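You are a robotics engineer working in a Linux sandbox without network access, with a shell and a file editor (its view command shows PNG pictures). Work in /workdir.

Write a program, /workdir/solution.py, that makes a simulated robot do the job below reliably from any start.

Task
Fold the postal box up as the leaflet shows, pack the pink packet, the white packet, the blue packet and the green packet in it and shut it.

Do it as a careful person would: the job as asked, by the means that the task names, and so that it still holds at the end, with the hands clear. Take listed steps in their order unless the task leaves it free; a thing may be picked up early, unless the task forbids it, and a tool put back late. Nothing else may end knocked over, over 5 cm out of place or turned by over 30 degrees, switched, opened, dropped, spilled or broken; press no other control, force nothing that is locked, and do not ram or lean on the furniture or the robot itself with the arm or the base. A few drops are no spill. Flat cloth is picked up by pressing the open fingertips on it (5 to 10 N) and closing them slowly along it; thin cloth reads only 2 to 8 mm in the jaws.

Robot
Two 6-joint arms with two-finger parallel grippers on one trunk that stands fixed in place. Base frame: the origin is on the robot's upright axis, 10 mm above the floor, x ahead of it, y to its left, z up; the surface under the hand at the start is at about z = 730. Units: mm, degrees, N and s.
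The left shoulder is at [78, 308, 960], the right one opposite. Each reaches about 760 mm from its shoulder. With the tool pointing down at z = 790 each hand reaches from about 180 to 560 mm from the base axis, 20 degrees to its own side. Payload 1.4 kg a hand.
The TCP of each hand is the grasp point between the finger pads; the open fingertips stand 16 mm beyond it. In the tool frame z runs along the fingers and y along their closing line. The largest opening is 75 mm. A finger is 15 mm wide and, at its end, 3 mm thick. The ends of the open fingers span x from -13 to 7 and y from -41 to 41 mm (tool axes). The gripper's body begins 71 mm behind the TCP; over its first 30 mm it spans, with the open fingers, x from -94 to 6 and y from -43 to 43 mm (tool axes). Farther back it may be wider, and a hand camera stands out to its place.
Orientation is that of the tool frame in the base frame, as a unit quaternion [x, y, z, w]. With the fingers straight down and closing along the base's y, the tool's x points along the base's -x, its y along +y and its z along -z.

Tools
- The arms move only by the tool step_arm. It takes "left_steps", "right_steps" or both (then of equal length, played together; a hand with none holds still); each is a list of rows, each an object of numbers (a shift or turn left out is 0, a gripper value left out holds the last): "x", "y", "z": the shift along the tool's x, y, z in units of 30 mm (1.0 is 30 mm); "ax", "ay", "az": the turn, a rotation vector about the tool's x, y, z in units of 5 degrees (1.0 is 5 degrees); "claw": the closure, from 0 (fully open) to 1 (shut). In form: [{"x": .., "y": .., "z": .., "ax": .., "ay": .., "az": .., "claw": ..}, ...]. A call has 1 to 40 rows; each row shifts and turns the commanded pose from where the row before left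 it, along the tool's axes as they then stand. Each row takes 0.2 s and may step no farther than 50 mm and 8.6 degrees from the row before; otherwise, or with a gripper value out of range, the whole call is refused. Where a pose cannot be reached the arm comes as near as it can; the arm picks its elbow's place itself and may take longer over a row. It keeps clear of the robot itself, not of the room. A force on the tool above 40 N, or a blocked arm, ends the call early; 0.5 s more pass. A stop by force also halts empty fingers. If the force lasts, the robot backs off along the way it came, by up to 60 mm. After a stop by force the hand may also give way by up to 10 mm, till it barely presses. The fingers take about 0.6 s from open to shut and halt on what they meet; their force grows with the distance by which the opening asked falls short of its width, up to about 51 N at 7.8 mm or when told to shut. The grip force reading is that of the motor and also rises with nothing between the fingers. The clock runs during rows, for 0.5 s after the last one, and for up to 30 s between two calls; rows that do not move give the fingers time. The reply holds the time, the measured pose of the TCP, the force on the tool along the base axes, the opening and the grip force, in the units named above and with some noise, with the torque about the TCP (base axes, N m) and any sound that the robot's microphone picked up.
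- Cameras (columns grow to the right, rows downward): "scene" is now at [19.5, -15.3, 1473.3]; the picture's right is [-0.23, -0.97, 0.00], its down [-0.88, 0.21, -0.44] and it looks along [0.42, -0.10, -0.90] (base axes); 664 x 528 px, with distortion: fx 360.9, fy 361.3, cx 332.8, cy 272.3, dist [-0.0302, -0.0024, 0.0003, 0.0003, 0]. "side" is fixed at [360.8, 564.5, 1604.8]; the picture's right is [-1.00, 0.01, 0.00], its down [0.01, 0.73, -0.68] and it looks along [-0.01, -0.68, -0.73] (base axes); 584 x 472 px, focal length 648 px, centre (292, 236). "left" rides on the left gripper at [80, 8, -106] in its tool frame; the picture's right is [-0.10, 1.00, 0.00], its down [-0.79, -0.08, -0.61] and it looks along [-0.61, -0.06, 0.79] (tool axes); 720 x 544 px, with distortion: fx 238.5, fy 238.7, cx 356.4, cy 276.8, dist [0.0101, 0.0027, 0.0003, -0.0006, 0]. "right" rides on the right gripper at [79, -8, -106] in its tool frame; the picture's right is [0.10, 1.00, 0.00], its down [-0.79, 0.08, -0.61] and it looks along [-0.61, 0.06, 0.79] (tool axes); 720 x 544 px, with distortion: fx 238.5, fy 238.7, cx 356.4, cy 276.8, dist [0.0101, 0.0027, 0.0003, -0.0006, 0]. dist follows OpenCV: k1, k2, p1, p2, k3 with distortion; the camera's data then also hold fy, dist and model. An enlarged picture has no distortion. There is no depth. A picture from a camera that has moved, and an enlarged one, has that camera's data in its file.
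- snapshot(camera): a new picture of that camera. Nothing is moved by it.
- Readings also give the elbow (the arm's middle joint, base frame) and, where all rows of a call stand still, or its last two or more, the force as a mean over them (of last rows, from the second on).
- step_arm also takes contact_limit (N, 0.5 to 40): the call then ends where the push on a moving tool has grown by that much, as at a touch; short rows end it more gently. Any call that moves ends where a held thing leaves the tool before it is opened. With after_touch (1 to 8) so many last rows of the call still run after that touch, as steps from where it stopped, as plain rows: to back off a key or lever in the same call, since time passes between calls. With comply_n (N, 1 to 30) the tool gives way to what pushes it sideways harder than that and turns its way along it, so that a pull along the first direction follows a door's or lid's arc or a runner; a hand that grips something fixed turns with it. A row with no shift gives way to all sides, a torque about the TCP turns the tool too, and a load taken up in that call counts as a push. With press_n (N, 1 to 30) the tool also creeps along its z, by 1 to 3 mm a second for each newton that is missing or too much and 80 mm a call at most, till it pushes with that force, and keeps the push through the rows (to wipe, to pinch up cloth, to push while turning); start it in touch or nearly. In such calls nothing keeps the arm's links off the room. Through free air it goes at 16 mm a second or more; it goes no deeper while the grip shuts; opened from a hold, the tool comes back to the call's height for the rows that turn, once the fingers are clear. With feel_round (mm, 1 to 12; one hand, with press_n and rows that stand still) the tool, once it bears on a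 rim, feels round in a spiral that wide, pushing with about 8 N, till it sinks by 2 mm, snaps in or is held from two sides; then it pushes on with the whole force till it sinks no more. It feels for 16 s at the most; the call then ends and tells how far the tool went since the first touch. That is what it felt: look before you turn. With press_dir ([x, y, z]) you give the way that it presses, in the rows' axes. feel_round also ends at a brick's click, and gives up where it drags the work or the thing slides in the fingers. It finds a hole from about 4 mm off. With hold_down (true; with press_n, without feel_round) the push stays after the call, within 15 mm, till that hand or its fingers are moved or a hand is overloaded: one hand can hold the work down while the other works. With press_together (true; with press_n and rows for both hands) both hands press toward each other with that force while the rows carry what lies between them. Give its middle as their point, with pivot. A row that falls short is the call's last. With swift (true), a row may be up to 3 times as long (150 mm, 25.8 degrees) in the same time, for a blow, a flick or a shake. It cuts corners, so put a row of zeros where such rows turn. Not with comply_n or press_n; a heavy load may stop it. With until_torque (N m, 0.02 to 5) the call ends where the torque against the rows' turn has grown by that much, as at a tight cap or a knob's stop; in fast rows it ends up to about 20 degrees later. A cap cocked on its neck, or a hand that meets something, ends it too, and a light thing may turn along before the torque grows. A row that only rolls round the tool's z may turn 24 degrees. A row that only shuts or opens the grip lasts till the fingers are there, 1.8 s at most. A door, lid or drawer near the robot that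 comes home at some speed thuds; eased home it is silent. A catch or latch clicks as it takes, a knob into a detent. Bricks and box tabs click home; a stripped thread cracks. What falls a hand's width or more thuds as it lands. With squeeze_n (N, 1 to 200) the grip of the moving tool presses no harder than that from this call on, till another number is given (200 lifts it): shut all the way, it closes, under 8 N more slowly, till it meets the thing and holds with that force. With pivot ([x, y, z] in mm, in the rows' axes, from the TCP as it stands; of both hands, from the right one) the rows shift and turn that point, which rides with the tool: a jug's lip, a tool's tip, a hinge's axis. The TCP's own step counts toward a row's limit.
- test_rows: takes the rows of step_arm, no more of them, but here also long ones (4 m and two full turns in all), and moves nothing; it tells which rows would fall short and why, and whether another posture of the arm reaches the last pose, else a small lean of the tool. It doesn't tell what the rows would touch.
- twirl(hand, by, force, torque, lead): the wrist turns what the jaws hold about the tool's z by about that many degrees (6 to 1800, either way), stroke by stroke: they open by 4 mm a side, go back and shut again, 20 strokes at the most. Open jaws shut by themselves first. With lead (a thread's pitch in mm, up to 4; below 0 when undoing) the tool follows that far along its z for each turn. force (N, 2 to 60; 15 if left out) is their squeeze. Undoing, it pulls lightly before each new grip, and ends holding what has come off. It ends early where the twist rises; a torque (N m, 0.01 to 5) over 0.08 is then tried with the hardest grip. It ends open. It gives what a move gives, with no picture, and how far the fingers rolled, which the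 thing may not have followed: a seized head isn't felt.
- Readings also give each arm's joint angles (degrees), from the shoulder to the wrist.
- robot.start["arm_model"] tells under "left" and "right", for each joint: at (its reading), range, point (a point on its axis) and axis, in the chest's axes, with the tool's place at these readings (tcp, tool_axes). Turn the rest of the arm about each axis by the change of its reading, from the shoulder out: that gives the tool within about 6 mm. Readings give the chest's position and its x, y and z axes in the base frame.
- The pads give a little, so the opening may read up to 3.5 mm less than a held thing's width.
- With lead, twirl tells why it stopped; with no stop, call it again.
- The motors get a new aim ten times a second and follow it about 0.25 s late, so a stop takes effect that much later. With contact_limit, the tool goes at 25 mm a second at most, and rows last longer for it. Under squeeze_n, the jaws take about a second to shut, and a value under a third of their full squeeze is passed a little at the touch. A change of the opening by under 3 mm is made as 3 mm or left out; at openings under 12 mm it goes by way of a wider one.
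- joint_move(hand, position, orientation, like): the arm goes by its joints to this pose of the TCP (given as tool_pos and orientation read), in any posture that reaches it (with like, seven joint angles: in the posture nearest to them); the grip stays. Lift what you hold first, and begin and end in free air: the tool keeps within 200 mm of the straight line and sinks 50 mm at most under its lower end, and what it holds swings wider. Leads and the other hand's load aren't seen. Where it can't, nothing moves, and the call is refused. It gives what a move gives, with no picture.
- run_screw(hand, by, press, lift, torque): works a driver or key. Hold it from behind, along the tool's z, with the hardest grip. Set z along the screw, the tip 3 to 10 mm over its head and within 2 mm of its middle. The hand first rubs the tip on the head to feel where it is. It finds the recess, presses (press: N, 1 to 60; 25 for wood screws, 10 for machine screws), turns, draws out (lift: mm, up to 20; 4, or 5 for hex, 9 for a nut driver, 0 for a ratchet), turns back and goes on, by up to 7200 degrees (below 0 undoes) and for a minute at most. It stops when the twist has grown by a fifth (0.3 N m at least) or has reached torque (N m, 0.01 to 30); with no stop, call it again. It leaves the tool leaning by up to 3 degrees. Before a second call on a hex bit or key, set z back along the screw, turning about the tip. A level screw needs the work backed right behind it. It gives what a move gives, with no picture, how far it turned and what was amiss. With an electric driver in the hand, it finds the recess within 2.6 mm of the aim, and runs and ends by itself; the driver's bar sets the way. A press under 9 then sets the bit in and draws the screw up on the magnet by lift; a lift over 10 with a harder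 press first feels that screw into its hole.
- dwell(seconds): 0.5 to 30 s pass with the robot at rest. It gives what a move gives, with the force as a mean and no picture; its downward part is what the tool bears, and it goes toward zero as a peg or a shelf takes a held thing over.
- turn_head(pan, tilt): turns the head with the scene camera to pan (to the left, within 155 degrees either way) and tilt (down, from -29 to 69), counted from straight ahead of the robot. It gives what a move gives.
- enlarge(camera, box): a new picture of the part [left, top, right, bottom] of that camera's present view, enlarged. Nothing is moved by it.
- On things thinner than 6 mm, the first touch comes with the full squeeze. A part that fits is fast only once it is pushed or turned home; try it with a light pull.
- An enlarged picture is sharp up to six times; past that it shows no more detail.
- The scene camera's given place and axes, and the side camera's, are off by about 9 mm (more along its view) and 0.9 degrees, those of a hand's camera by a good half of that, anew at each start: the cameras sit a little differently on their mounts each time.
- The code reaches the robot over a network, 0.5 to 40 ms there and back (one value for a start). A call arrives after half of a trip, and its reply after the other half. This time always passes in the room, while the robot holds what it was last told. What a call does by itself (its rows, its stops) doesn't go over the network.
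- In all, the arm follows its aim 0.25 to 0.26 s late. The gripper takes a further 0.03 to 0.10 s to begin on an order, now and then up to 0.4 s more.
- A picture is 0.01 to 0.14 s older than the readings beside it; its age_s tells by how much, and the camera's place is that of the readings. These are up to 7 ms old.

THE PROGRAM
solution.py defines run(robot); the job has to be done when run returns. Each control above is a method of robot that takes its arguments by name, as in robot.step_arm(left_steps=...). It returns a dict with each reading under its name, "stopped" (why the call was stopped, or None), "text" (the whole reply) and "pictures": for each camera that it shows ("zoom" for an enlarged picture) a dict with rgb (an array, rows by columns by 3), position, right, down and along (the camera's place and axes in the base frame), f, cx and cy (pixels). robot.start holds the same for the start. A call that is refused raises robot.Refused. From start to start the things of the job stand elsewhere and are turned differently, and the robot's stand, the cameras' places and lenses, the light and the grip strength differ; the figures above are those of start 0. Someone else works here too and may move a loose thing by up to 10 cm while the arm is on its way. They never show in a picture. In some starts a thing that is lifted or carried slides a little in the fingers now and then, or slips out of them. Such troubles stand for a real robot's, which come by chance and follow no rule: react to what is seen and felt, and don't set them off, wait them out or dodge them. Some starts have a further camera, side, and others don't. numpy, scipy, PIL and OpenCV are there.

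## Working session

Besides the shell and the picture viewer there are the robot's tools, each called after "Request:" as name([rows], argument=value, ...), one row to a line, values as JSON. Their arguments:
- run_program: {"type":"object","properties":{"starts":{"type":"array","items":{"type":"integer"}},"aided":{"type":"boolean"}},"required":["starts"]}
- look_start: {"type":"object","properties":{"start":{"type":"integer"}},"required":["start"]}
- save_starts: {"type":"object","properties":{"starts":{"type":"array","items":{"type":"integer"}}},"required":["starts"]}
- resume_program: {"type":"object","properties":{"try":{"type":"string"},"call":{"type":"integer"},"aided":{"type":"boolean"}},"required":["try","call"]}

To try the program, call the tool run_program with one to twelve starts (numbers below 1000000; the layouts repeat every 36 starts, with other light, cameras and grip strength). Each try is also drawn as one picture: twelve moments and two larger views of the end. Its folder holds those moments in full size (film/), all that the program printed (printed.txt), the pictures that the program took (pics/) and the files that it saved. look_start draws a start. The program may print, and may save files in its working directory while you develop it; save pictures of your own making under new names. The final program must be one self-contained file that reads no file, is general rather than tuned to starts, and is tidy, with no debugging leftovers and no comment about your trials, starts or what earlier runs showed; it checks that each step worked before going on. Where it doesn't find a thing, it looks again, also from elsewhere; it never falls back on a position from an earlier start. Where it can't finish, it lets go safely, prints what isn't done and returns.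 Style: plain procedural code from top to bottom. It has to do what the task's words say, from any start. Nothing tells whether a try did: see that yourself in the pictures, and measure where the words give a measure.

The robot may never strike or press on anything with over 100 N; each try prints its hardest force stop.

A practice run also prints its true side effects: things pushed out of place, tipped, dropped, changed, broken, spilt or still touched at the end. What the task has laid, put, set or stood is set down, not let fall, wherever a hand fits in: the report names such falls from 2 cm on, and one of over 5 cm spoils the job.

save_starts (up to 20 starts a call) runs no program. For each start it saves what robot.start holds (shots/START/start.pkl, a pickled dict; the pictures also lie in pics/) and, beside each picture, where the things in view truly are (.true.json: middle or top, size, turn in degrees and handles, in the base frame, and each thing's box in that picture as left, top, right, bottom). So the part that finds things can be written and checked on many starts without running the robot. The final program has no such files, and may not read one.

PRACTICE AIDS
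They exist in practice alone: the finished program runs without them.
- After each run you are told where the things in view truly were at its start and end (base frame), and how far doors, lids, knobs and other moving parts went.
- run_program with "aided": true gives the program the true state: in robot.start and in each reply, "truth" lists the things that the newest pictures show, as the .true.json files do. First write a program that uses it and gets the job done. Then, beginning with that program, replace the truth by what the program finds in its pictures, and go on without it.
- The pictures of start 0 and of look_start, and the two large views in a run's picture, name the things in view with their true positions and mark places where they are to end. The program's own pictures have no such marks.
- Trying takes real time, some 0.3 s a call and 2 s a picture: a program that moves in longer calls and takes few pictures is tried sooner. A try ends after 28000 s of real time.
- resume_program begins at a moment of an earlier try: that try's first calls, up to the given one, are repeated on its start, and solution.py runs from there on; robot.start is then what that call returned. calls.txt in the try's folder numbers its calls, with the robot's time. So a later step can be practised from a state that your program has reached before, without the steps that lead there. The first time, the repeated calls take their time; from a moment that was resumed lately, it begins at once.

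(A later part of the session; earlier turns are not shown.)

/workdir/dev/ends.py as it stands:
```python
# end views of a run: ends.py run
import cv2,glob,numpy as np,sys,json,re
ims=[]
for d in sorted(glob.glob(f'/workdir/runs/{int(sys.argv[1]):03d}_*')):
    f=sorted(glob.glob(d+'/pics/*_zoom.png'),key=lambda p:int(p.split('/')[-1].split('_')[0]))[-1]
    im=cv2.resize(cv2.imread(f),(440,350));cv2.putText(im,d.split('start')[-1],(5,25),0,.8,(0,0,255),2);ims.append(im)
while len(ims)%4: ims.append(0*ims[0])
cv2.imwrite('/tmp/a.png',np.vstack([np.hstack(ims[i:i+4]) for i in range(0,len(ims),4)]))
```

Request:
run_program(starts=[438,444,445,446,447,448,449,450,451,452,453,454])

```text
start 438: the program ran to its end; ended at 2367 s after 1067 calls; force stops 0; side effects: none; picture: runs/154_start438/film.png
truly, at the start (base frame, mm): postal box middle [334.0, -33.0, 739.0], turned 138.0 degrees; packet middle [469.0, 264.0, 750.0], turned -15.0 degrees; postal box inside top [332.0, -34.0, 740.0], turned 138.0 degrees; packet middle [389.0, 200.0, 747.0], turned -23.0 degrees; packet middle [624.0, 167.0, 748.0], turned -82.0 degrees; packet middle [547.0, 107.0, 751.0], turned -123.0 degrees; postal box back wall middle [256.0, -118.0, 739.0], turned to -0.0 degrees (shut 90.0, open 0.0); postal box right side middle [237.0, 55.0, 739.0], turned to 0.0 degrees (shut 90.0, open 0.0); postal box right back ear middle [160.0, -30.0, 739.0], turned to 0.0 degrees (shut 90.0, open 0.0); postal box right front ear middle [316.0, 142.0, 739.0], turned to -0.0 degrees (shut 90.0, open 0.0); postal box front wall middle [412.0, 53.0, 739.0], turned to -0.0 degrees (shut 90.0, open 0.0); postal box left side middle [430.0, -121.0, 739.0], turned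 to 0.0 degrees (shut 90.0, open 0.0); postal box lid middle [181.0, -200.0, 739.0], turned to 0.0 degrees (shut 90.0, open 0.0); postal box left back ear middle [352.0, -206.0, 739.0], turned to 0.0 degrees (shut 90.0, open 0.0); postal box right lid wing middle [90.0, -121.0, 739.0], turned to 0.0 degrees (shut 90.0, open 0.0); postal box wall top middle [430.0, 73.0, 739.0], turned to -0.0 degrees (shut 90.0, open 0.0)
truly, at the end (base frame, mm): postal box middle [422.0, 127.0, 739.0], turned 168.0 degrees; packet middle [472.0, 141.0, 753.0], turned -13.0 degrees; postal box inside top [422.0, 125.0, 740.0], turned 168.0 degrees; packet middle [383.0, 161.0, 750.0], turned -12.0 degrees; packet middle [367.0, 93.0, 751.0], turned -11.0 degrees; packet middle [458.0, 73.0, 754.0], turned 167.0 degrees; plywood divider middle [45.0, -681.0, 796.0], turned -129.0 degrees; postal box right front ear middle [365.0, 230.0, 763.0], turned to 89.6 degrees (shut 90.0, open 0.0); plywood divider middle [21.0, -710.0, 796.0], turned -129.0 degrees; postal box wall top middle [441.0, 213.0, 788.0], turned to 79.8 degrees (shut 90.0, open 0.0); postal box front wall middle [442.0, 217.0, 763.0], turned to 89.5 degrees (shut 90.0, open 0.0); postal box inner wall middle [440.0, 210.0, 765.0], turned to 99.2 degrees (shut 90.0, open 0.0); plywood divider middle [-3.0, -740.0, 796.0], turned -129.0 degrees
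truly, parts that move: postal box back wall turns from 90 (shut) to 0 (open) degrees: -0 at the start, -2.4 to 90.5 on the way, 87.4 at the end; postal box right side turns from 90 (shut) to 0 (open) degrees: 0 at the start, 0 to 138.3 on the way, 89.7 at the end; postal box right back ear turns from 90 (shut) to 0 (open) degrees: 0 at the start, -7.9 to 156.5 on the way, 89.4 at the end; postal box right front ear turns from 90 (shut) to 0 (open) degrees: -0 at the start, -7.9 to 143.3 on the way, 89.6 at the end; postal box front wall turns from 90 (shut) to 0 (open) degrees: -0 at the start, -0.1 to 93.6 on the way, 89.5 at the end; postal box left side turns from 90 (shut) to 0 (open) degrees: 0 at the start, 0 to 138 on the way, 89.2 at the end; postal box lid turns from 90 (shut) to 0 (open) degrees: 0 at the start, -1.5 to 94.7 on the way, 94.6 at the end; postal box left back ear turns from 90 (shut) to 0 (open) degrees: 0 at the start, -7.1 to 157.1 on the way, 89.6 at the end
The box is folded, packed and shut.

start 444: the program ran to its end; ended at 2492 s after 1149 calls; force stops 0; side effects: none; picture: runs/154_start444/film.png
truly, at the start (base frame, mm): postal box middle [384.0, -6.0, 741.0], turned 130.0 degrees; packet middle [499.0, 366.0, 752.0], turned 20.0 degrees; postal box inside top [383.0, -7.0, 742.0], turned 130.0 degrees; packet middle [560.0, 290.0, 749.0], turned 94.0 degrees; packet middle [660.0, 144.0, 750.0], turned -8.0 degrees; packet middle [648.0, 254.0, 753.0], turned 132.0 degrees; postal box back wall middle [295.0, -80.0, 741.0], turned to -0.0 degrees (shut 90.0, open 0.0); postal box right back ear middle [212.0, 21.0, 741.0], turned to 0.0 degrees (shut 90.0, open 0.0); postal box lid middle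 [211.0, -151.0, 741.0], turned to 0.0 degrees (shut 90.0, open 0.0); postal box right side middle [301.0, 95.0, 741.0], turned to 0.0 degrees (shut 90.0, open 0.0); postal box right lid wing middle [131.0, -60.0, 741.0], turned to 0.0 degrees (shut 90.0, open 0.0); postal box left back ear middle [379.0, -179.0, 741.0], turned to 0.0 degrees (shut 90.0, open 0.0); postal box left side middle [468.0, -106.0, 741.0], turned to 0.0 degrees (shut 90.0, open 0.0); postal box left lid wing middle [286.0, -245.0, 741.0], turned to 0.0 degrees (shut 90.0, open 0.0); postal box front wall middle [473.0, 69.0, 741.0], turned to -0.0 degrees (shut 90.0, open 0.0); postal box lid flap middle [129.0, -218.0, 741.0], turned to 0.0 degrees (shut 90.0, open 0.0)
truly, at the end (base frame, mm): postal box middle [431.0, 11.0, 741.0], turned 163.0 degrees; packet middle [399.0, 45.0, 755.0], turned -16.0 degrees; postal box inside top [430.0, 9.0, 742.0], turned 163.0 degrees; packet middle [480.0, 21.0, 752.0], turned -16.0 degrees; packet middle [389.0, -27.0, 753.0], turned -24.0 degrees; packet middle [482.0, -44.0, 756.0], turned 164.0 degrees; plywood divider middle [98.0, -687.0, 798.0], turned -126.0 degrees; plywood divider middle [76.0, -718.0, 798.0], turned -126.0 degrees; plywood divider middle [54.0, -749.0, 798.0], turned -126.0 degrees; postal box leaflet middle [585.0, -334.0, 872.0], turned -141.0 degrees
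truly, parts that move: postal box back wall turns from 90 (shut) to 0 (open) degrees: -0 at the start, -1.6 to 90.5 on the way, 87.4 at the end; postal box right back ear turns from 90 (shut) to 0 (open) degrees: 0 at the start, -9.4 to 157.4 on the way, 89.5 at the end; postal box lid turns from 90 (shut) to 0 (open) degrees: 0 at the start, -1.6 to 94.7 on the way, 94.7 at the end; postal box right side turns from 90 (shut) to 0 (open) degrees: 0 at the start, 0 to 139 on the way, 90.9 at the end; postal box right lid wing turns from 90 (shut) to 0 (open) degrees: 0 at the start, 0 to 171 on the way, 90.2 at the end; postal box left back ear turns from 90 (shut) to 0 (open) degrees: 0 at the start, -4.1 to 158.4 on the way, 89.6 at the end; postal box left side turns from 90 (shut) to 0 (open) degrees: 0 at the start, 0 to 136.5 on the way, 89.6 at the end; postal box left lid wing turns from 90 (shut) to 0 (open) degrees: 0 at the start, 0 to 172 on the way, 91.5 at the end
The box is folded, packed and shut.

start 445: the program ran to its end; ended at 2876 s after 1238 calls; force stops 1, the hardest at 40 N; side effects: none; picture: runs/154_start445/film.png
truly, at the start (base frame, mm): postal box middle [302.0, -118.0, 735.0], turned 142.0 degrees; packet middle [433.0, 180.0, 746.0], turned -145.0 degrees; postal box inside top [301.0, -119.0, 736.0], turned 142.0 degrees; packet middle [535.0, 95.0, 743.0], turned -155.0 degrees; packet middle [638.0, 7.0, 744.0], turned 125.0 degrees; packet middle [565.0, -122.0, 747.0], turned -13.0 degrees; postal box right front ear middle [271.0, 55.0, 735.0], turned to -0.0 degrees (shut 90.0, open 0.0); postal box inner wall middle [406.0, 17.0, 735.0], turned to 0.0 degrees (shut 90.0, open 0.0); postal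 box front wall middle [373.0, -26.0, 735.0], turned to -0.0 degrees (shut 90.0, open 0.0); postal box wall top middle [390.0, -4.0, 735.0], turned to -0.0 degrees (shut 90.0, open 0.0); postal box back wall middle [231.0, -209.0, 735.0], turned to -0.0 degrees (shut 90.0, open 0.0); postal box left side middle [405.0, -198.0, 735.0], turned to 0.0 degrees (shut 90.0, open 0.0); postal box right side middle [199.0, -37.0, 735.0], turned to 0.0 degrees (shut 90.0, open 0.0); postal box left front ear middle [477.0, -105.0, 735.0], turned to -0.0 degrees (shut 90.0, open 0.0); postal box left back ear middle [334.0, -289.0, 735.0], turned to 0.0 degrees (shut 90.0, open 0.0); postal box right back ear middle [128.0, -129.0, 735.0], turned to 0.0 degrees (shut 90.0, open 0.0)
truly, at the end (base frame, mm): postal box middle [433.0, -15.0, 735.0], turned 161.0 degrees; packet middle [399.0, 20.0, 749.0], turned 161.0 degrees; postal box inside top [432.0, -16.0, 736.0], turned 161.0 degrees; packet middle [458.0, -76.0, 746.0], turned 162.0 degrees; packet middle [382.0, -47.0, 747.0], turned 159.0 degrees; packet middle [486.0, -11.0, 750.0], turned -18.0 degrees; postal box leaflet middle [552.0, -394.0, 866.0], turned -138.0 degrees
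truly, parts that move: postal box right front ear turns from 90 (shut) to 0 (open) degrees: -0 at the start, -8.4 to 147.1 on the way, 89.6 at the end; postal box inner wall turns from 90 (shut) to 0 (open) degrees: 0 at the start, -0.1 to 107.1 on the way, 98.4 at the end; postal box front wall turns from 90 (shut) to 0 (open) degrees: -0 at the start, -0.1 to 95 on the way, 89.5 at the end; postal box wall top turns from 90 (shut) to 0 (open) degrees: -0 at the start, -0.3 to 98.8 on the way, 80.7 at the end; postal box back wall turns from 90 (shut) to 0 (open) degrees: -0 at the start, -0.7 to 90.5 on the way, 87.5 at the end; postal box left side turns from 90 (shut) to 0 (open) degrees: 0 at the start, 0 to 136.6 on the way, 89.6 at the end; postal box right side turns from 90 (shut) to 0 (open) degrees: 0 at the start, 0 to 138.5 on the way, 90.6 at the end; postal box left front ear turns from 90 (shut) to 0 (open) degrees: -0 at the start, -4.4 to 146.9 on the way, 89.6 at the end
The box is folded, packed and shut.

start 446: the program ran to its end; ended at 2637 s after 1229 calls; force stops 3, the hardest at 40 N; side effects: none; picture: runs/154_start446/film.png
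truly, at the start (base frame, mm): postal box middle [380.0, -173.0, 751.0], turned 145.0 degrees; packet middle [517.0, 187.0, 762.0], turned -162.0 degrees; postal box inside top [379.0, -174.0, 752.0], turned 145.0 degrees; packet middle [606.0, 260.0, 759.0], turned 172.0 degrees; packet middle [618.0, 116.0, 760.0], turned -74.0 degrees; packet middle [652.0, -1.0, 763.0], turned -48.0 degrees; postal box right side middle [273.0, -98.0, 751.0], turned to 0.0 degrees (shut 90.0, open 0.0); postal box right front ear middle [341.0, -2.0, 751.0], turned to -0.0 degrees (shut 90.0, open 0.0); postal box front wall middle [447.0, -78.0, 751.0], turned to -0.0 degrees (shut 90.0, open 0.0); postal box wall top middle [463.0, -56.0, 751.0], turned to -0.0 degrees (shut 90.0, open 0.0); postal box right back ear middle [207.0, -192.0, 751.0], turned to 0.0 degrees (shut 90.0, open 0.0); postal box inner wall middle [478.0, -34.0, 751.0], turned to 0.0 degrees (shut 90.0, open 0.0); postal box back wall middle [313.0, -267.0, 751.0], turned to -0.0 degrees (shut 90.0, open 0.0); postal box left side middle [487.0, -248.0, 751.0], turned to 0.0 degrees (shut 90.0, open 0.0); postal box left front ear middle [554.0, -152.0, 751.0], turned to -0.0 degrees (shut 90.0, open 0.0); postal box right lid wing middle [149.0, -291.0, 751.0], turned to 0.0 degrees (shut 90.0, open 0.0)
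truly, at the end (base frame, mm): postal box middle [416.0, 32.0, 751.0], turned 162.0 degrees; packet middle [443.0, -24.0, 765.0], turned 162.0 degrees; postal box inside top [416.0, 31.0, 752.0], turned 162.0 degrees; packet middle [380.0, 71.0, 762.0], turned 162.0 degrees; packet middle [467.0, 43.0, 763.0], turned -17.0 degrees; packet middle [366.0, -1.0, 766.0], turned 161.0 degrees; postal box leaflet middle [576.0, -465.0, 882.0], turned -135.0 degrees
truly, parts that move: postal box right side turns from 90 (shut) to 0 (open) degrees: 0 at the start, 0 to 137.3 on the way, 89.5 at the end; postal box right front ear turns from 90 (shut) to 0 (open) degrees: -0 at the start, -5.9 to 146.3 on the way, 89.6 at the end; postal box front wall turns from 90 (shut) to 0 (open) degrees: -0 at the start, -0.1 to 90.6 on the way, 89.5 at the end; postal box wall top turns from 90 (shut) to 0 (open) degrees: -0 at the start, -0.7 to 90.4 on the way, 78.9 at the end; postal box right back ear turns from 90 (shut) to 0 (open) degrees: 0 at the start, -5.9 to 156.2 on the way, 89.5 at the end; postal box inner wall turns from 90 (shut) to 0 (open) degrees: 0 at the start, 0 to 109.1 on the way, 100.1 at the end; postal box back wall turns from 90 (shut) to 0 (open) degrees: -0 at the start, -2.3 to 90.5 on the way, 89.1 at the end; postal box left side turns from 90 (shut) to 0 (open) degrees: 0 at the start, 0 to 135.4 on the way, 89.3 at the end
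The box is folded, packed and shut.

start 447: the program ran to its end; ended at 2507 s after 1150 calls; force stops 1, the hardest at 40 N; side effects: none; picture: runs/154_start447/film.png
truly, at the start (base frame, mm): postal box middle [306.0, -191.0, 733.0], turned 147.0 degrees; packet middle [511.0, 233.0, 745.0], turned 125.0 degrees; postal box inside top [305.0, -192.0, 735.0], turned 147.0 degrees; packet middle [546.0, 91.0, 742.0], turned 92.0 degrees; packet middle [688.0, -56.0, 743.0], turned -137.0 degrees; packet middle [587.0, -9.0, 746.0], turned 38.0 degrees; postal box front wall middle [369.0, -93.0, 733.0], turned to -0.0 degrees (shut 90.0, open 0.0); postal box right side middle [196.0, -121.0, 733.0], turned to 0.0 degrees (shut 90.0, open 0.0); postal box wall top middle [383.0, -70.0, 733.0], turned to -0.0 degrees (shut 90.0, open 0.0); postal box right front ear middle [260.0, -22.0, 733.0], turned to -0.0 degrees (shut 90.0, open 0.0); postal box back wall middle [244.0, -289.0, 733.0], turned to -0.0 degrees (shut 90.0, open 0.0); postal box inner wall middle [398.0, -48.0, 733.0], turned to 0.0 degrees (shut 90.0, open 0.0); postal box left side middle [416.0, -261.0, 733.0], turned to 0.0 degrees (shut 90.0, open 0.0); postal box right back ear middle [134.0, -218.0, 733.0], turned to 0.0 degrees (shut 90.0, open 0.0); postal box left front ear middle [480.0, -162.0, 733.0], turned to -0.0 degrees (shut 90.0, open 0.0); postal box left back ear middle [354.0, -358.0, 733.0], turned to 0.0 degrees (shut 90.0, open 0.0)
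truly, at the end (base frame, mm): postal box middle [440.0, 12.0, 733.0], turned 168.0 degrees; packet middle [402.0, 47.0, 748.0], turned 166.0 degrees; postal box inside top [440.0, 10.0, 735.0], turned 168.0 degrees; packet middle [486.0, 26.0, 745.0], turned 168.0 degrees; packet middle [384.0, -25.0, 746.0], turned 168.0 degrees; packet middle [475.0, -47.0, 749.0], turned -13.0 degrees; postal box leaflet middle [585.0, -475.0, 865.0], turned -133.0 degrees
truly, parts that move: postal box front wall turns from 90 (shut) to 0 (open) degrees: -0 at the start, -0 to 93.8 on the way, 89.5 at the end; postal box right side turns from 90 (shut) to 0 (open) degrees: 0 at the start, 0 to 137.5 on the way, 90 at the end; postal box wall top turns from 90 (shut) to 0 (open) degrees: -0 at the start, -0 to 98.6 on the way, 80.3 at the end; postal box right front ear turns from 90 (shut) to 0 (open) degrees: -0 at the start, -6.3 to 146.4 on the way, 89.6 at the end; postal box back wall turns from 90 (shut) to 0 (open) degrees: -0 at the start, -1.3 to 90.5 on the way, 87.5 at the end; postal box inner wall turns from 90 (shut) to 0 (open) degrees: 0 at the start, 0 to 105.3 on the way, 98.7 at the end; postal box left side turns from 90 (shut) to 0 (open) degrees: 0 at the start, 0 to 139.3 on the way, 89.4 at the end; postal box right back ear turns from 90 (shut) to 0 (open) degrees: 0 at the start, -6.3 to 157.6 on the way, 89.4 at the end
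The box is folded, packed and shut.

start 448: the program ran to its end; ended at 2406 s after 1097 calls; force stops 2, the hardest at 40 N; side effects: none; picture: runs/154_start448/film.png
truly, at the start (base frame, mm): postal box middle [444.0, -129.0, 749.0], turned 110.0 degrees; packet middle [674.0, 49.0, 760.0], turned -99.0 degrees; postal box inside top [443.0, -130.0, 750.0], turned 110.0 degrees; packet middle [516.0, 140.0, 757.0], turned 153.0 degrees; packet middle [631.0, 129.0, 758.0], turned 35.0 degrees; packet middle [607.0, 229.0, 761.0], turned 1.0 degrees; postal box back wall middle [336.0, -170.0, 749.0], turned to -0.0 degrees (shut 90.0, open 0.0); postal box right back ear middle [291.0, -47.0, 749.0], turned to 0.0 degrees (shut 90.0, open 0.0); postal box lid middle [232.0, -208.0, 749.0], turned to 0.0 degrees (shut 90.0, open 0.0); postal box right lid wing middle [187.0, -96.0, 749.0], turned to 0.0 degrees (shut 90.0, open 0.0); postal box right side middle [399.0, -7.0, 749.0], turned to 0.0 degrees (shut 90.0, open 0.0); postal box left back ear middle [381.0, -292.0, 749.0], turned to 0.0 degrees (shut 90.0, open 0.0); postal box left lid wing middle [271.0, -322.0, 749.0], turned to 0.0 degrees (shut 90.0, open 0.0); postal box lid flap middle [132.0, -245.0, 749.0], turned to 0.0 degrees (shut 90.0, open 0.0); postal box left side middle [489.0, -252.0, 749.0], turned to 0.0 degrees (shut 90.0, open 0.0); postal box right front ear middle [509.0, 34.0, 749.0], turned to -0.0 degrees (shut 90.0, open 0.0)
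truly, at the end (base frame, mm): postal box middle [414.0, -41.0, 749.0], turned 152.0 degrees; packet middle [384.0, 1.0, 763.0], turned -28.0 degrees; postal box inside top [413.0, -42.0, 750.0], turned 152.0 degrees; packet middle [459.0, -41.0, 760.0], turned 151.0 degrees; packet middle [352.0, -59.0, 761.0], turned -28.0 degrees; packet middle [434.0, -104.0, 764.0], turned -32.0 degrees
truly, parts that move: postal box back wall turns from 90 (shut) to 0 (open) degrees: -0 at the start, -0.7 to 90.5 on the way, 87.5 at the end; postal box right back ear turns from 90 (shut) to 0 (open) degrees: 0 at the start, -8.8 to 155.5 on the way, 89.4 at the end; postal box lid turns from 90 (shut) to 0 (open) degrees: 0 at the start, -1.6 to 94.7 on the way, 94.7 at the end; postal box right lid wing turns from 90 (shut) to 0 (open) degrees: 0 at the start, 0 to 172 on the way, 92.4 at the end; postal box right side turns from 90 (shut) to 0 (open) degrees: 0 at the start, 0 to 138.7 on the way, 90.3 at the end; postal box left back ear turns from 90 (shut) to 0 (open) degrees: 0 at the start, -8.5 to 156.5 on the way, 89.7 at the end; postal box left lid wing turns from 90 (shut) to 0 (open) degrees: 0 at the start, 0 to 172 on the way, 92.3 at the end; postal box lid flap turns from 90 (shut) to 0 (open) degrees: 0 at the start, 0 to 111.2 on the way, 85.1 at the end
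The box is folded, packed and shut.

start 449: the program ran to its end; ended at 2629 s after 1236 calls; force stops 1, the hardest at 40 N; side effects: none; picture: runs/154_start449/film.png
truly, at the start (base frame, mm): postal box middle [397.0, -237.0, 733.0], turned 110.0 degrees; packet middle [580.0, 79.0, 744.0], turned 35.0 degrees; postal box inside top [396.0, -238.0, 734.0], turned 110.0 degrees; packet middle [470.0, 22.0, 741.0], turned -46.0 degrees; packet middle [695.0, -110.0, 742.0], turned -172.0 degrees; packet middle [707.0, 33.0, 745.0], turned -35.0 degrees; postal box back wall middle [288.0, -277.0, 733.0], turned to -0.0 degrees (shut 90.0, open 0.0); postal box right back ear middle [244.0, -154.0, 733.0], turned to 0.0 degrees (shut 90.0, open 0.0); postal box right side middle [352.0, -114.0, 733.0], turned to 0.0 degrees (shut 90.0, open 0.0); postal box lid middle [185.0, -315.0, 733.0], turned to 0.0 degrees (shut 90.0, open 0.0); postal box left back ear middle [334.0, -399.0, 733.0], turned to 0.0 degrees (shut 90.0, open 0.0); postal box left side middle [442.0, -360.0, 733.0], turned to 0.0 degrees (shut 90.0, open 0.0); postal box right lid wing middle [140.0, -202.0, 733.0], turned to 0.0 degrees (shut 90.0, open 0.0); postal box front wall middle [506.0, -197.0, 733.0], turned to -0.0 degrees (shut 90.0, open 0.0); postal box right front ear middle [463.0, -74.0, 733.0], turned to -0.0 degrees (shut 90.0, open 0.0); postal box wall top middle [532.0, -188.0, 733.0], turned to -0.0 degrees (shut 90.0, open 0.0)
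truly, at the end (base frame, mm): postal box middle [476.0, -44.0, 733.0], turned 165.0 degrees; packet middle [438.0, -7.0, 747.0], turned -16.0 degrees; postal box inside top [476.0, -46.0, 734.0], turned 165.0 degrees; packet middle [414.0, -76.0, 744.0], turned -14.0 degrees; packet middle [530.0, -34.0, 745.0], turned 165.0 degrees; packet middle [514.0, -99.0, 748.0], turned -17.0 degrees; postal box leaflet middle [618.0, -441.0, 864.0], turned -137.0 degrees
truly, parts that move: postal box back wall turns from 90 (shut) to 0 (open) degrees: -0 at the start, -2 to 90.5 on the way, 87.5 at the end; postal box right back ear turns from 90 (shut) to 0 (open) degrees: 0 at the start, -6.4 to 156.6 on the way, 89.4 at the end; postal box right side turns from 90 (shut) to 0 (open) degrees: 0 at the start, 0 to 137.6 on the way, 90.1 at the end; postal box lid turns from 90 (shut) to 0 (open) degrees: 0 at the start, -1.6 to 94.7 on the way, 94.7 at the end; postal box left back ear turns from 90 (shut) to 0 (open) degrees: 0 at the start, -0.4 to 150.9 on the way, 89.7 at the end; postal box left side turns from 90 (shut) to 0 (open) degrees: 0 at the start, 0 to 134.3 on the way, 89.6 at the end; postal box right lid wing turns from 90 (shut) to 0 (open) degrees: 0 at the start, 0 to 169.7 on the way, 87.9 at the end; postal box front wall turns from 90 (shut) to 0 (open) degrees: -0 at the start, -0.1 to 93.7 on the way, 89.5 at the end
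The box is folded, packed and shut.

start 450: the program ran to its end; ended at 2389 s after 1102 calls; force stops 0; side effects: none; picture: runs/154_start450/film.png
truly, at the start (base frame, mm): postal box middle [422.0, -133.0, 734.0], turned 136.0 degrees; packet middle [666.0, 305.0, 746.0], turned -129.0 degrees; postal box inside top [420.0, -134.0, 736.0], turned 136.0 degrees; packet middle [536.0, 151.0, 742.0], turned 118.0 degrees; packet middle [604.0, 209.0, 743.0], turned 44.0 degrees; packet middle [671.0, 77.0, 747.0], turned 52.0 degrees; postal box right back ear middle [248.0, -124.0, 734.0], turned to 0.0 degrees (shut 90.0, open 0.0); postal box right side middle [328.0, -42.0, 734.0], turned to 0.0 degrees (shut 90.0, open 0.0); postal box back wall middle [341.0, -216.0, 734.0], turned to -0.0 degrees (shut 90.0, open 0.0); postal box right lid wing middle [175.0, -212.0, 734.0], turned to 0.0 degrees (shut 90.0, open 0.0); postal box lid middle [263.0, -295.0, 734.0], turned to 0.0 degrees (shut 90.0, open 0.0); postal box right front ear middle [411.0, 42.0, 734.0], turned to -0.0 degrees (shut 90.0, open 0.0); postal box front wall middle [503.0, -50.0, 734.0], turned to -0.0 degrees (shut 90.0, open 0.0); postal box left back ear middle [434.0, -307.0, 734.0], turned to 0.0 degrees (shut 90.0, open 0.0); postal box left side middle [515.0, -224.0, 734.0], turned to 0.0 degrees (shut 90.0, open 0.0); postal box wall top middle [522.0, -31.0, 734.0], turned to -0.0 degrees (shut 90.0, open 0.0)
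truly, at the end (base frame, mm): postal box middle [437.0, 10.0, 734.0], turned 167.0 degrees; packet middle [383.0, -23.0, 749.0], turned 169.0 degrees; postal box inside top [437.0, 8.0, 736.0], turned 167.0 degrees; packet middle [400.0, 39.0, 745.0], turned 167.0 degrees; packet middle [466.0, -42.0, 746.0], turned -11.0 degrees; packet middle [486.0, 20.0, 750.0], turned -14.0 degrees; plywood divider middle [100.0, -713.0, 791.0], turned -129.0 degrees; plywood divider middle [76.0, -742.0, 791.0], turned -129.0 degrees; plywood divider middle [52.0, -772.0, 791.0], turned -129.0 degrees
truly, parts that move: postal box right back ear turns from 90 (shut) to 0 (open) degrees: 0 at the start, -6.6 to 157 on the way, 89.4 at the end; postal box right side turns from 90 (shut) to 0 (open) degrees: 0 at the start, 0 to 137.7 on the way, 90 at the end; postal box back wall turns from 90 (shut) to 0 (open) degrees: -0 at the start, -1.7 to 90.5 on the way, 87.7 at the end; postal box right lid wing turns from 90 (shut) to 0 (open) degrees: 0 at the start, 0 to 172 on the way, 93.6 at the end; postal box lid turns from 90 (shut) to 0 (open) degrees: 0 at the start, -1.7 to 94.6 on the way, 94.6 at the end; postal box right front ear turns from 90 (shut) to 0 (open) degrees: -0 at the start, -6.6 to 146.5 on the way, 89.6 at the end; postal box front wall turns from 90 (shut) to 0 (open) degrees: -0 at the start, -0.1 to 92.1 on the way, 89.5 at the end; postal box left back ear turns from 90 (shut) to 0 (open) degrees: 0 at the start, -6.1 to 155.9 on the way, 89.4 at the end
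The box is folded, packed and shut.

start 451: the program ran to its end; ended at 2577 s after 1177 calls; force stops 0; side effects: none; picture: runs/154_start451/film.png
truly, at the start (base frame, mm): postal box middle [373.0, -213.0, 740.0], turned 130.0 degrees; packet middle [735.0, -134.0, 752.0], turned 23.0 degrees; postal box inside top [371.0, -214.0, 742.0], turned 130.0 degrees; packet middle [649.0, -251.0, 748.0], turned -62.0 degrees; packet middle [525.0, 7.0, 749.0], turned -152.0 degrees; packet middle [640.0, -54.0, 753.0], turned 49.0 degrees; postal box back wall middle [284.0, -288.0, 740.0], turned to -0.0 degrees (shut 90.0, open 0.0); postal box left back ear middle [368.0, -387.0, 740.0], turned to 0.0 degrees (shut 90.0, open 0.0); postal box left side middle [457.0, -313.0, 740.0], turned to 0.0 degrees (shut 90.0, open 0.0); postal box right back ear middle [201.0, -187.0, 740.0], turned to 0.0 degrees (shut 90.0, open 0.0); postal box right side middle [289.0, -113.0, 740.0], turned to 0.0 degrees (shut 90.0, open 0.0); postal box lid middle [199.0, -359.0, 740.0], turned to 0.0 degrees (shut 90.0, open 0.0); postal box front wall middle [461.0, -139.0, 740.0], turned to -0.0 degrees (shut 90.0, open 0.0); postal box left lid wing middle [274.0, -453.0, 740.0], turned to 0.0 degrees (shut 90.0, open 0.0); postal box wall top middle [482.0, -121.0, 740.0], turned to -0.0 degrees (shut 90.0, open 0.0); postal box left front ear middle [547.0, -238.0, 740.0], turned to -0.0 degrees (shut 90.0, open 0.0)
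truly, at the end (base frame, mm): postal box middle [431.0, -94.0, 740.0], turned 175.0 degrees; packet middle [390.0, -70.0, 755.0], turned -6.0 degrees; postal box inside top [431.0, -96.0, 742.0], turned 175.0 degrees; packet middle [468.0, -148.0, 751.0], turned -6.0 degrees; packet middle [476.0, -74.0, 752.0], turned 176.0 degrees; packet middle [386.0, -141.0, 756.0], turned -6.0 degrees; postal box leaflet middle [534.0, -545.0, 872.0], turned -149.0 degrees; postal box right back ear middle [344.0, -175.0, 764.0], turned to 89.5 degrees (shut 90.0, open 0.0)
truly, parts that move: postal box back wall turns from 90 (shut) to 0 (open) degrees: -0 at the start, -0.3 to 90.5 on the way, 87.5 at the end; postal box left back ear turns from 90 (shut) to 0 (open) degrees: 0 at the start, -4.8 to 158.8 on the way, 89.7 at the end; postal box left side turns from 90 (shut) to 0 (open) degrees: 0 at the start, 0 to 136.9 on the way, 89.6 at the end; postal box right back ear turns from 90 (shut) to 0 (open) degrees: 0 at the start, -7.4 to 161.8 on the way, 89.5 at the end; postal box right side turns from 90 (shut) to 0 (open) degrees: 0 at the start, 0 to 138.1 on the way, 91.2 at the end; postal box lid turns from 90 (shut) to 0 (open) degrees: 0 at the start, -1.8 to 94.7 on the way, 94.7 at the end; postal box front wall turns from 90 (shut) to 0 (open) degrees: -0 at the start, -1.3 to 93.4 on the way, 89.5 at the end; postal box left lid wing turns from 90 (shut) to 0 (open) degrees: 0 at the start, 0 to 172 on the way, 87.9 at the end
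The box is folded, packed and shut.

start 452: the program ran to its end; ended at 2976 s after 1372 calls; force stops 1, the hardest at 56 N; side effects: none; picture: runs/154_start452/film.png
truly, at the start (base frame, mm): postal box middle [524.0, -50.0, 733.0], turned 127.0 degrees; packet middle [616.0, 361.0, 745.0], turned -163.0 degrees; postal box inside top [523.0, -51.0, 735.0], turned 127.0 degrees; packet middle [498.0, 195.0, 741.0], turned 49.0 degrees; packet middle [673.0, 246.0, 742.0], turned -139.0 degrees; packet middle [742.0, 85.0, 746.0], turned 173.0 degrees; postal box right lid wing middle [269.0, -94.0, 733.0], turned to 0.0 degrees (shut 90.0, open 0.0); postal box right back ear middle [353.0, -17.0, 733.0], turned to 0.0 degrees (shut 90.0, open 0.0); postal box lid middle [345.0, -188.0, 733.0], turned to 0.0 degrees (shut 90.0, open 0.0); postal box back wall middle [432.0, -121.0, 733.0], turned to -0.0 degrees (shut 90.0, open 0.0); postal box lid flap middle [260.0, -252.0, 733.0], turned to 0.0 degrees (shut 90.0, open 0.0); postal box right side middle [445.0, 54.0, 733.0], turned to 0.0 degrees (shut 90.0, open 0.0); postal box left lid wing middle [415.0, -286.0, 733.0], turned to 0.0 degrees (shut 90.0, open 0.0); postal box left back ear middle [512.0, -224.0, 733.0], turned to 0.0 degrees (shut 90.0, open 0.0); postal box left side middle [604.0, -154.0, 733.0], turned to 0.0 degrees (shut 90.0, open 0.0); postal box right front ear middle [538.0, 125.0, 733.0], turned to -0.0 degrees (shut 90.0, open 0.0)
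truly, at the end (base frame, mm): postal box middle [494.0, 33.0, 733.0], turned 168.0 degrees; packet middle [459.0, 64.0, 748.0], turned 167.0 degrees; postal box inside top [494.0, 31.0, 735.0], turned 168.0 degrees; packet middle [439.0, -6.0, 744.0], turned -13.0 degrees; packet middle [541.0, 45.0, 745.0], turned 167.0 degrees; packet middle [535.0, -21.0, 749.0], turned 169.0 degrees; plywood divider middle [131.0, -702.0, 790.0], turned -129.0 degrees; plywood divider middle [107.0, -731.0, 790.0], turned -129.0 degrees; plywood divider middle [83.0, -760.0, 790.0], turned -129.0 degrees
truly, parts that move: postal box right lid wing turns from 90 (shut) to 0 (open) degrees: 0 at the start, 0 to 170.6 on the way, 88 at the end; postal box right back ear turns from 90 (shut) to 0 (open) degrees: 0 at the start, -0.1 to 156.6 on the way, 89.4 at the end; postal box lid turns from 90 (shut) to 0 (open) degrees: 0 at the start, -1.4 to 94.7 on the way, 94.7 at the end; postal box back wall turns from 90 (shut) to 0 (open) degrees: -0 at the start, -1.3 to 90.5 on the way, 87.5 at the end; postal box lid flap turns from 90 (shut) to 0 (open) degrees: 0 at the start, 0 to 116.3 on the way, 85 at the end; postal box right side turns from 90 (shut) to 0 (open) degrees: 0 at the start, 0 to 134.2 on the way, 89.6 at the end; postal box left lid wing turns from 90 (shut) to 0 (open) degrees: 0 at the start, 0 to 171.6 on the way, 87.8 at the end; postal box left back ear turns from 90 (shut) to 0 (open) degrees: 0 at the start, -3.5 to 160 on the way, 89.6 at the end
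The box is folded, packed and shut.

start 453: the program ran to its end; ended at 2456 s after 1153 calls; force stops 0; side effects: light lead5 a on the floor; light lead5 b on the floor; light lead5 on the floor; light lead6 a was pushed out of place; light lead5 a was pushed out of place; light lead5 b was pushed out of place; picture: runs/154_start453/film.png
truly, at the start (base frame, mm): postal box middle [535.0, -253.0, 746.0], turned 170.0 degrees; packet middle [427.0, 64.0, 757.0], turned -11.0 degrees; postal box inside top [535.0, -254.0, 747.0], turned 170.0 degrees; packet middle [367.0, -35.0, 754.0], turned -180.0 degrees; packet middle [420.0, 196.0, 755.0], turned 166.0 degrees; packet middle [547.0, 131.0, 758.0], turned 139.0 degrees; link lead middle [380.0, 399.0, 748.0]; postal box right front ear middle [428.0, -114.0, 746.0], turned to -0.0 degrees (shut 90.0, open 0.0); postal box right side middle [407.0, -229.0, 746.0], turned to 0.0 degrees (shut 90.0, open 0.0); link lead middle [391.0, 285.0, 748.0]; link plug middle [481.0, 435.0, 751.0], turned -84.0 degrees; link plug middle [486.0, 384.0, 751.0], turned -84.0 degrees; postal box right back ear middle [386.0, -343.0, 746.0], turned to 0.0 degrees (shut 90.0, open 0.0); link plug middle [493.0, 321.0, 751.0], turned -84.0 degrees; postal box front wall middle [556.0, -139.0, 746.0], turned to -0.0 degrees (shut 90.0, open 0.0); postal box wall top middle [561.0, -112.0, 746.0], turned to -0.0 degrees (shut 90.0, open 0.0)
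truly, at the end (base frame, mm): postal box middle [452.0, -19.0, 746.0], turned 167.0 degrees; packet middle [416.0, 14.0, 760.0], turned 167.0 degrees; postal box inside top [451.0, -21.0, 747.0], turned 167.0 degrees; packet middle [495.0, -7.0, 757.0], turned 167.0 degrees; packet middle [401.0, -53.0, 758.0], turned 168.0 degrees; packet middle [490.0, -72.0, 761.0], turned 166.0 degrees; link lead middle [345.0, 554.0, 748.0]; link plug middle [470.0, 469.0, 751.0], turned -125.0 degrees; link plug middle [354.0, 703.0, 751.0], turned -18.0 degrees
truly, parts that move: postal box right front ear turns from 90 (shut) to 0 (open) degrees: -0 at the start, -9.5 to 148.1 on the way, 89.6 at the end; postal box right side turns from 90 (shut) to 0 (open) degrees: 0 at the start, 0 to 139.1 on the way, 89.7 at the end; postal box right back ear turns from 90 (shut) to 0 (open) degrees: 0 at the start, -9.5 to 157.7 on the way, 89.4 at the end; postal box front wall turns from 90 (shut) to 0 (open) degrees: -0 at the start, -0.1 to 93.6 on the way, 89.5 at the end; postal box wall top turns from 90 (shut) to 0 (open) degrees: -0 at the start, -0 to 97.7 on the way, 79.9 at the end; postal box inner wall turns from 90 (shut) to 0 (open) degrees: 0 at the start, 0 to 103.9 on the way, 99.1 at the end; postal box right lid wing turns from 90 (shut) to 0 (open) degrees: 0 at the start, 0 to 171.2 on the way, 90.2 at the end; postal box lid flap turns from 90 (shut) to 0 (open) degrees: 0 at the start, 0 to 114.5 on the way, 85.1 at the end
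The box is folded, packed and shut.

start 454: the program ran to its end; ended at 2523 s after 1197 calls; force stops 0; side effects: none; picture: runs/154_start454/film.png
truly, at the start (base frame, mm): postal box middle [337.0, -284.0, 732.0], turned 129.0 degrees; packet middle [571.0, 21.0, 744.0], turned -54.0 degrees; postal box inside top [335.0, -286.0, 734.0], turned 129.0 degrees; packet middle [449.0, -28.0, 740.0], turned 18.0 degrees; packet middle [696.0, -99.0, 741.0], turned 148.0 degrees; packet middle [620.0, 140.0, 745.0], turned 165.0 degrees; postal box right side middle [254.0, -183.0, 732.0], turned to 0.0 degrees (shut 90.0, open 0.0); postal box front wall middle [427.0, -211.0, 732.0], turned to -0.0 degrees (shut 90.0, open 0.0); postal box back wall middle [247.0, -358.0, 732.0], turned to -0.0 degrees (shut 90.0, open 0.0); postal box right front ear middle [345.0, -109.0, 732.0], turned to -0.0 degrees (shut 90.0, open 0.0); postal box wall top middle [448.0, -194.0, 732.0], turned to -0.0 degrees (shut 90.0, open 0.0); postal box right back ear middle [165.0, -256.0, 732.0], turned to 0.0 degrees (shut 90.0, open 0.0); postal box inner wall middle [469.0, -177.0, 732.0], turned to 0.0 degrees (shut 90.0, open 0.0); postal box left side middle [419.0, -386.0, 732.0], turned to 0.0 degrees (shut 90.0, open 0.0); postal box left front ear middle [510.0, -311.0, 732.0], turned to -0.0 degrees (shut 90.0, open 0.0); postal box left back ear middle [330.0, -458.0, 732.0], turned to 0.0 degrees (shut 90.0, open 0.0)
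truly, at the end (base frame, mm): postal box middle [466.0, -58.0, 732.0], turned 167.0 degrees; packet middle [429.0, -28.0, 747.0], turned -13.0 degrees; postal box inside top [466.0, -59.0, 734.0], turned 167.0 degrees; packet middle [513.0, -42.0, 743.0], turned -15.0 degrees; packet middle [413.0, -96.0, 744.0], turned 163.0 degrees; packet middle [501.0, -111.0, 748.0], turned 167.0 degrees; postal box leaflet middle [443.0, -557.0, 863.0], turned -144.0 degrees
truly, parts that move: postal box right side turns from 90 (shut) to 0 (open) degrees: 0 at the start, 0 to 138 on the way, 90.2 at the end; postal box front wall turns from 90 (shut) to 0 (open) degrees: -0 at the start, -0.1 to 93.1 on the way, 89.5 at the end; postal box back wall turns from 90 (shut) to 0 (open) degrees: -0 at the start, -0.7 to 90.5 on the way, 87.5 at the end; postal box right front ear turns from 90 (shut) to 0 (open) degrees: -0 at the start, -7.3 to 146.7 on the way, 89.6 at the end; postal box wall top turns from 90 (shut) to 0 (open) degrees: -0 at the start, -0.2 to 105.2 on the way, 81.6 at the end; postal box right back ear turns from 90 (shut) to 0 (open) degrees: 0 at the start, -7.3 to 156.4 on the way, 89.4 at the end; postal box inner wall turns from 90 (shut) to 0 (open) degrees: 0 at the start, -0.1 to 109.3 on the way, 97.5 at the end; postal box left side turns from 90 (shut) to 0 (open) degrees: 0 at the start, 0 to 134.9 on the way, 89.5 at the end
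The box is folded, packed and shut.
```

```bash
cd /workdir && python3 dev/ends.py 154 && cp /tmp/a.png /tmp/ends.png; ls runs/154_start453/pics | grep scene.png | sort -n | tr '\n' ' '; ls runs/154_start453/film
```

```text
000_scene.png 006_scene.png 010_scene.png 011_scene.png 012_scene.png 100_scene.png 101_scene.png 123_scene.png 145_scene.png 166_scene.png 187_scene.png 208_scene.png 229_scene.png 247_scene.png 269_scene.png 425_scene.png 441_scene.png 454_scene.png 465_scene.png 575_scene.png 794_scene.png 1021_scene.png 1081_scene.png 1095_scene.png 1097_scene.png 1112_scene.png 1114_scene.png 1128_scene.png 1130_scene.png 1142_scene.png 00_0s.png
01_90s.png
02_209s.png
03_359s.png
04_600s.png
05_872s.png
06_1299s.png
07_1621s.png
08_1957s.png
09_2168s.png
10_2277s.png
11_2456s.png
```

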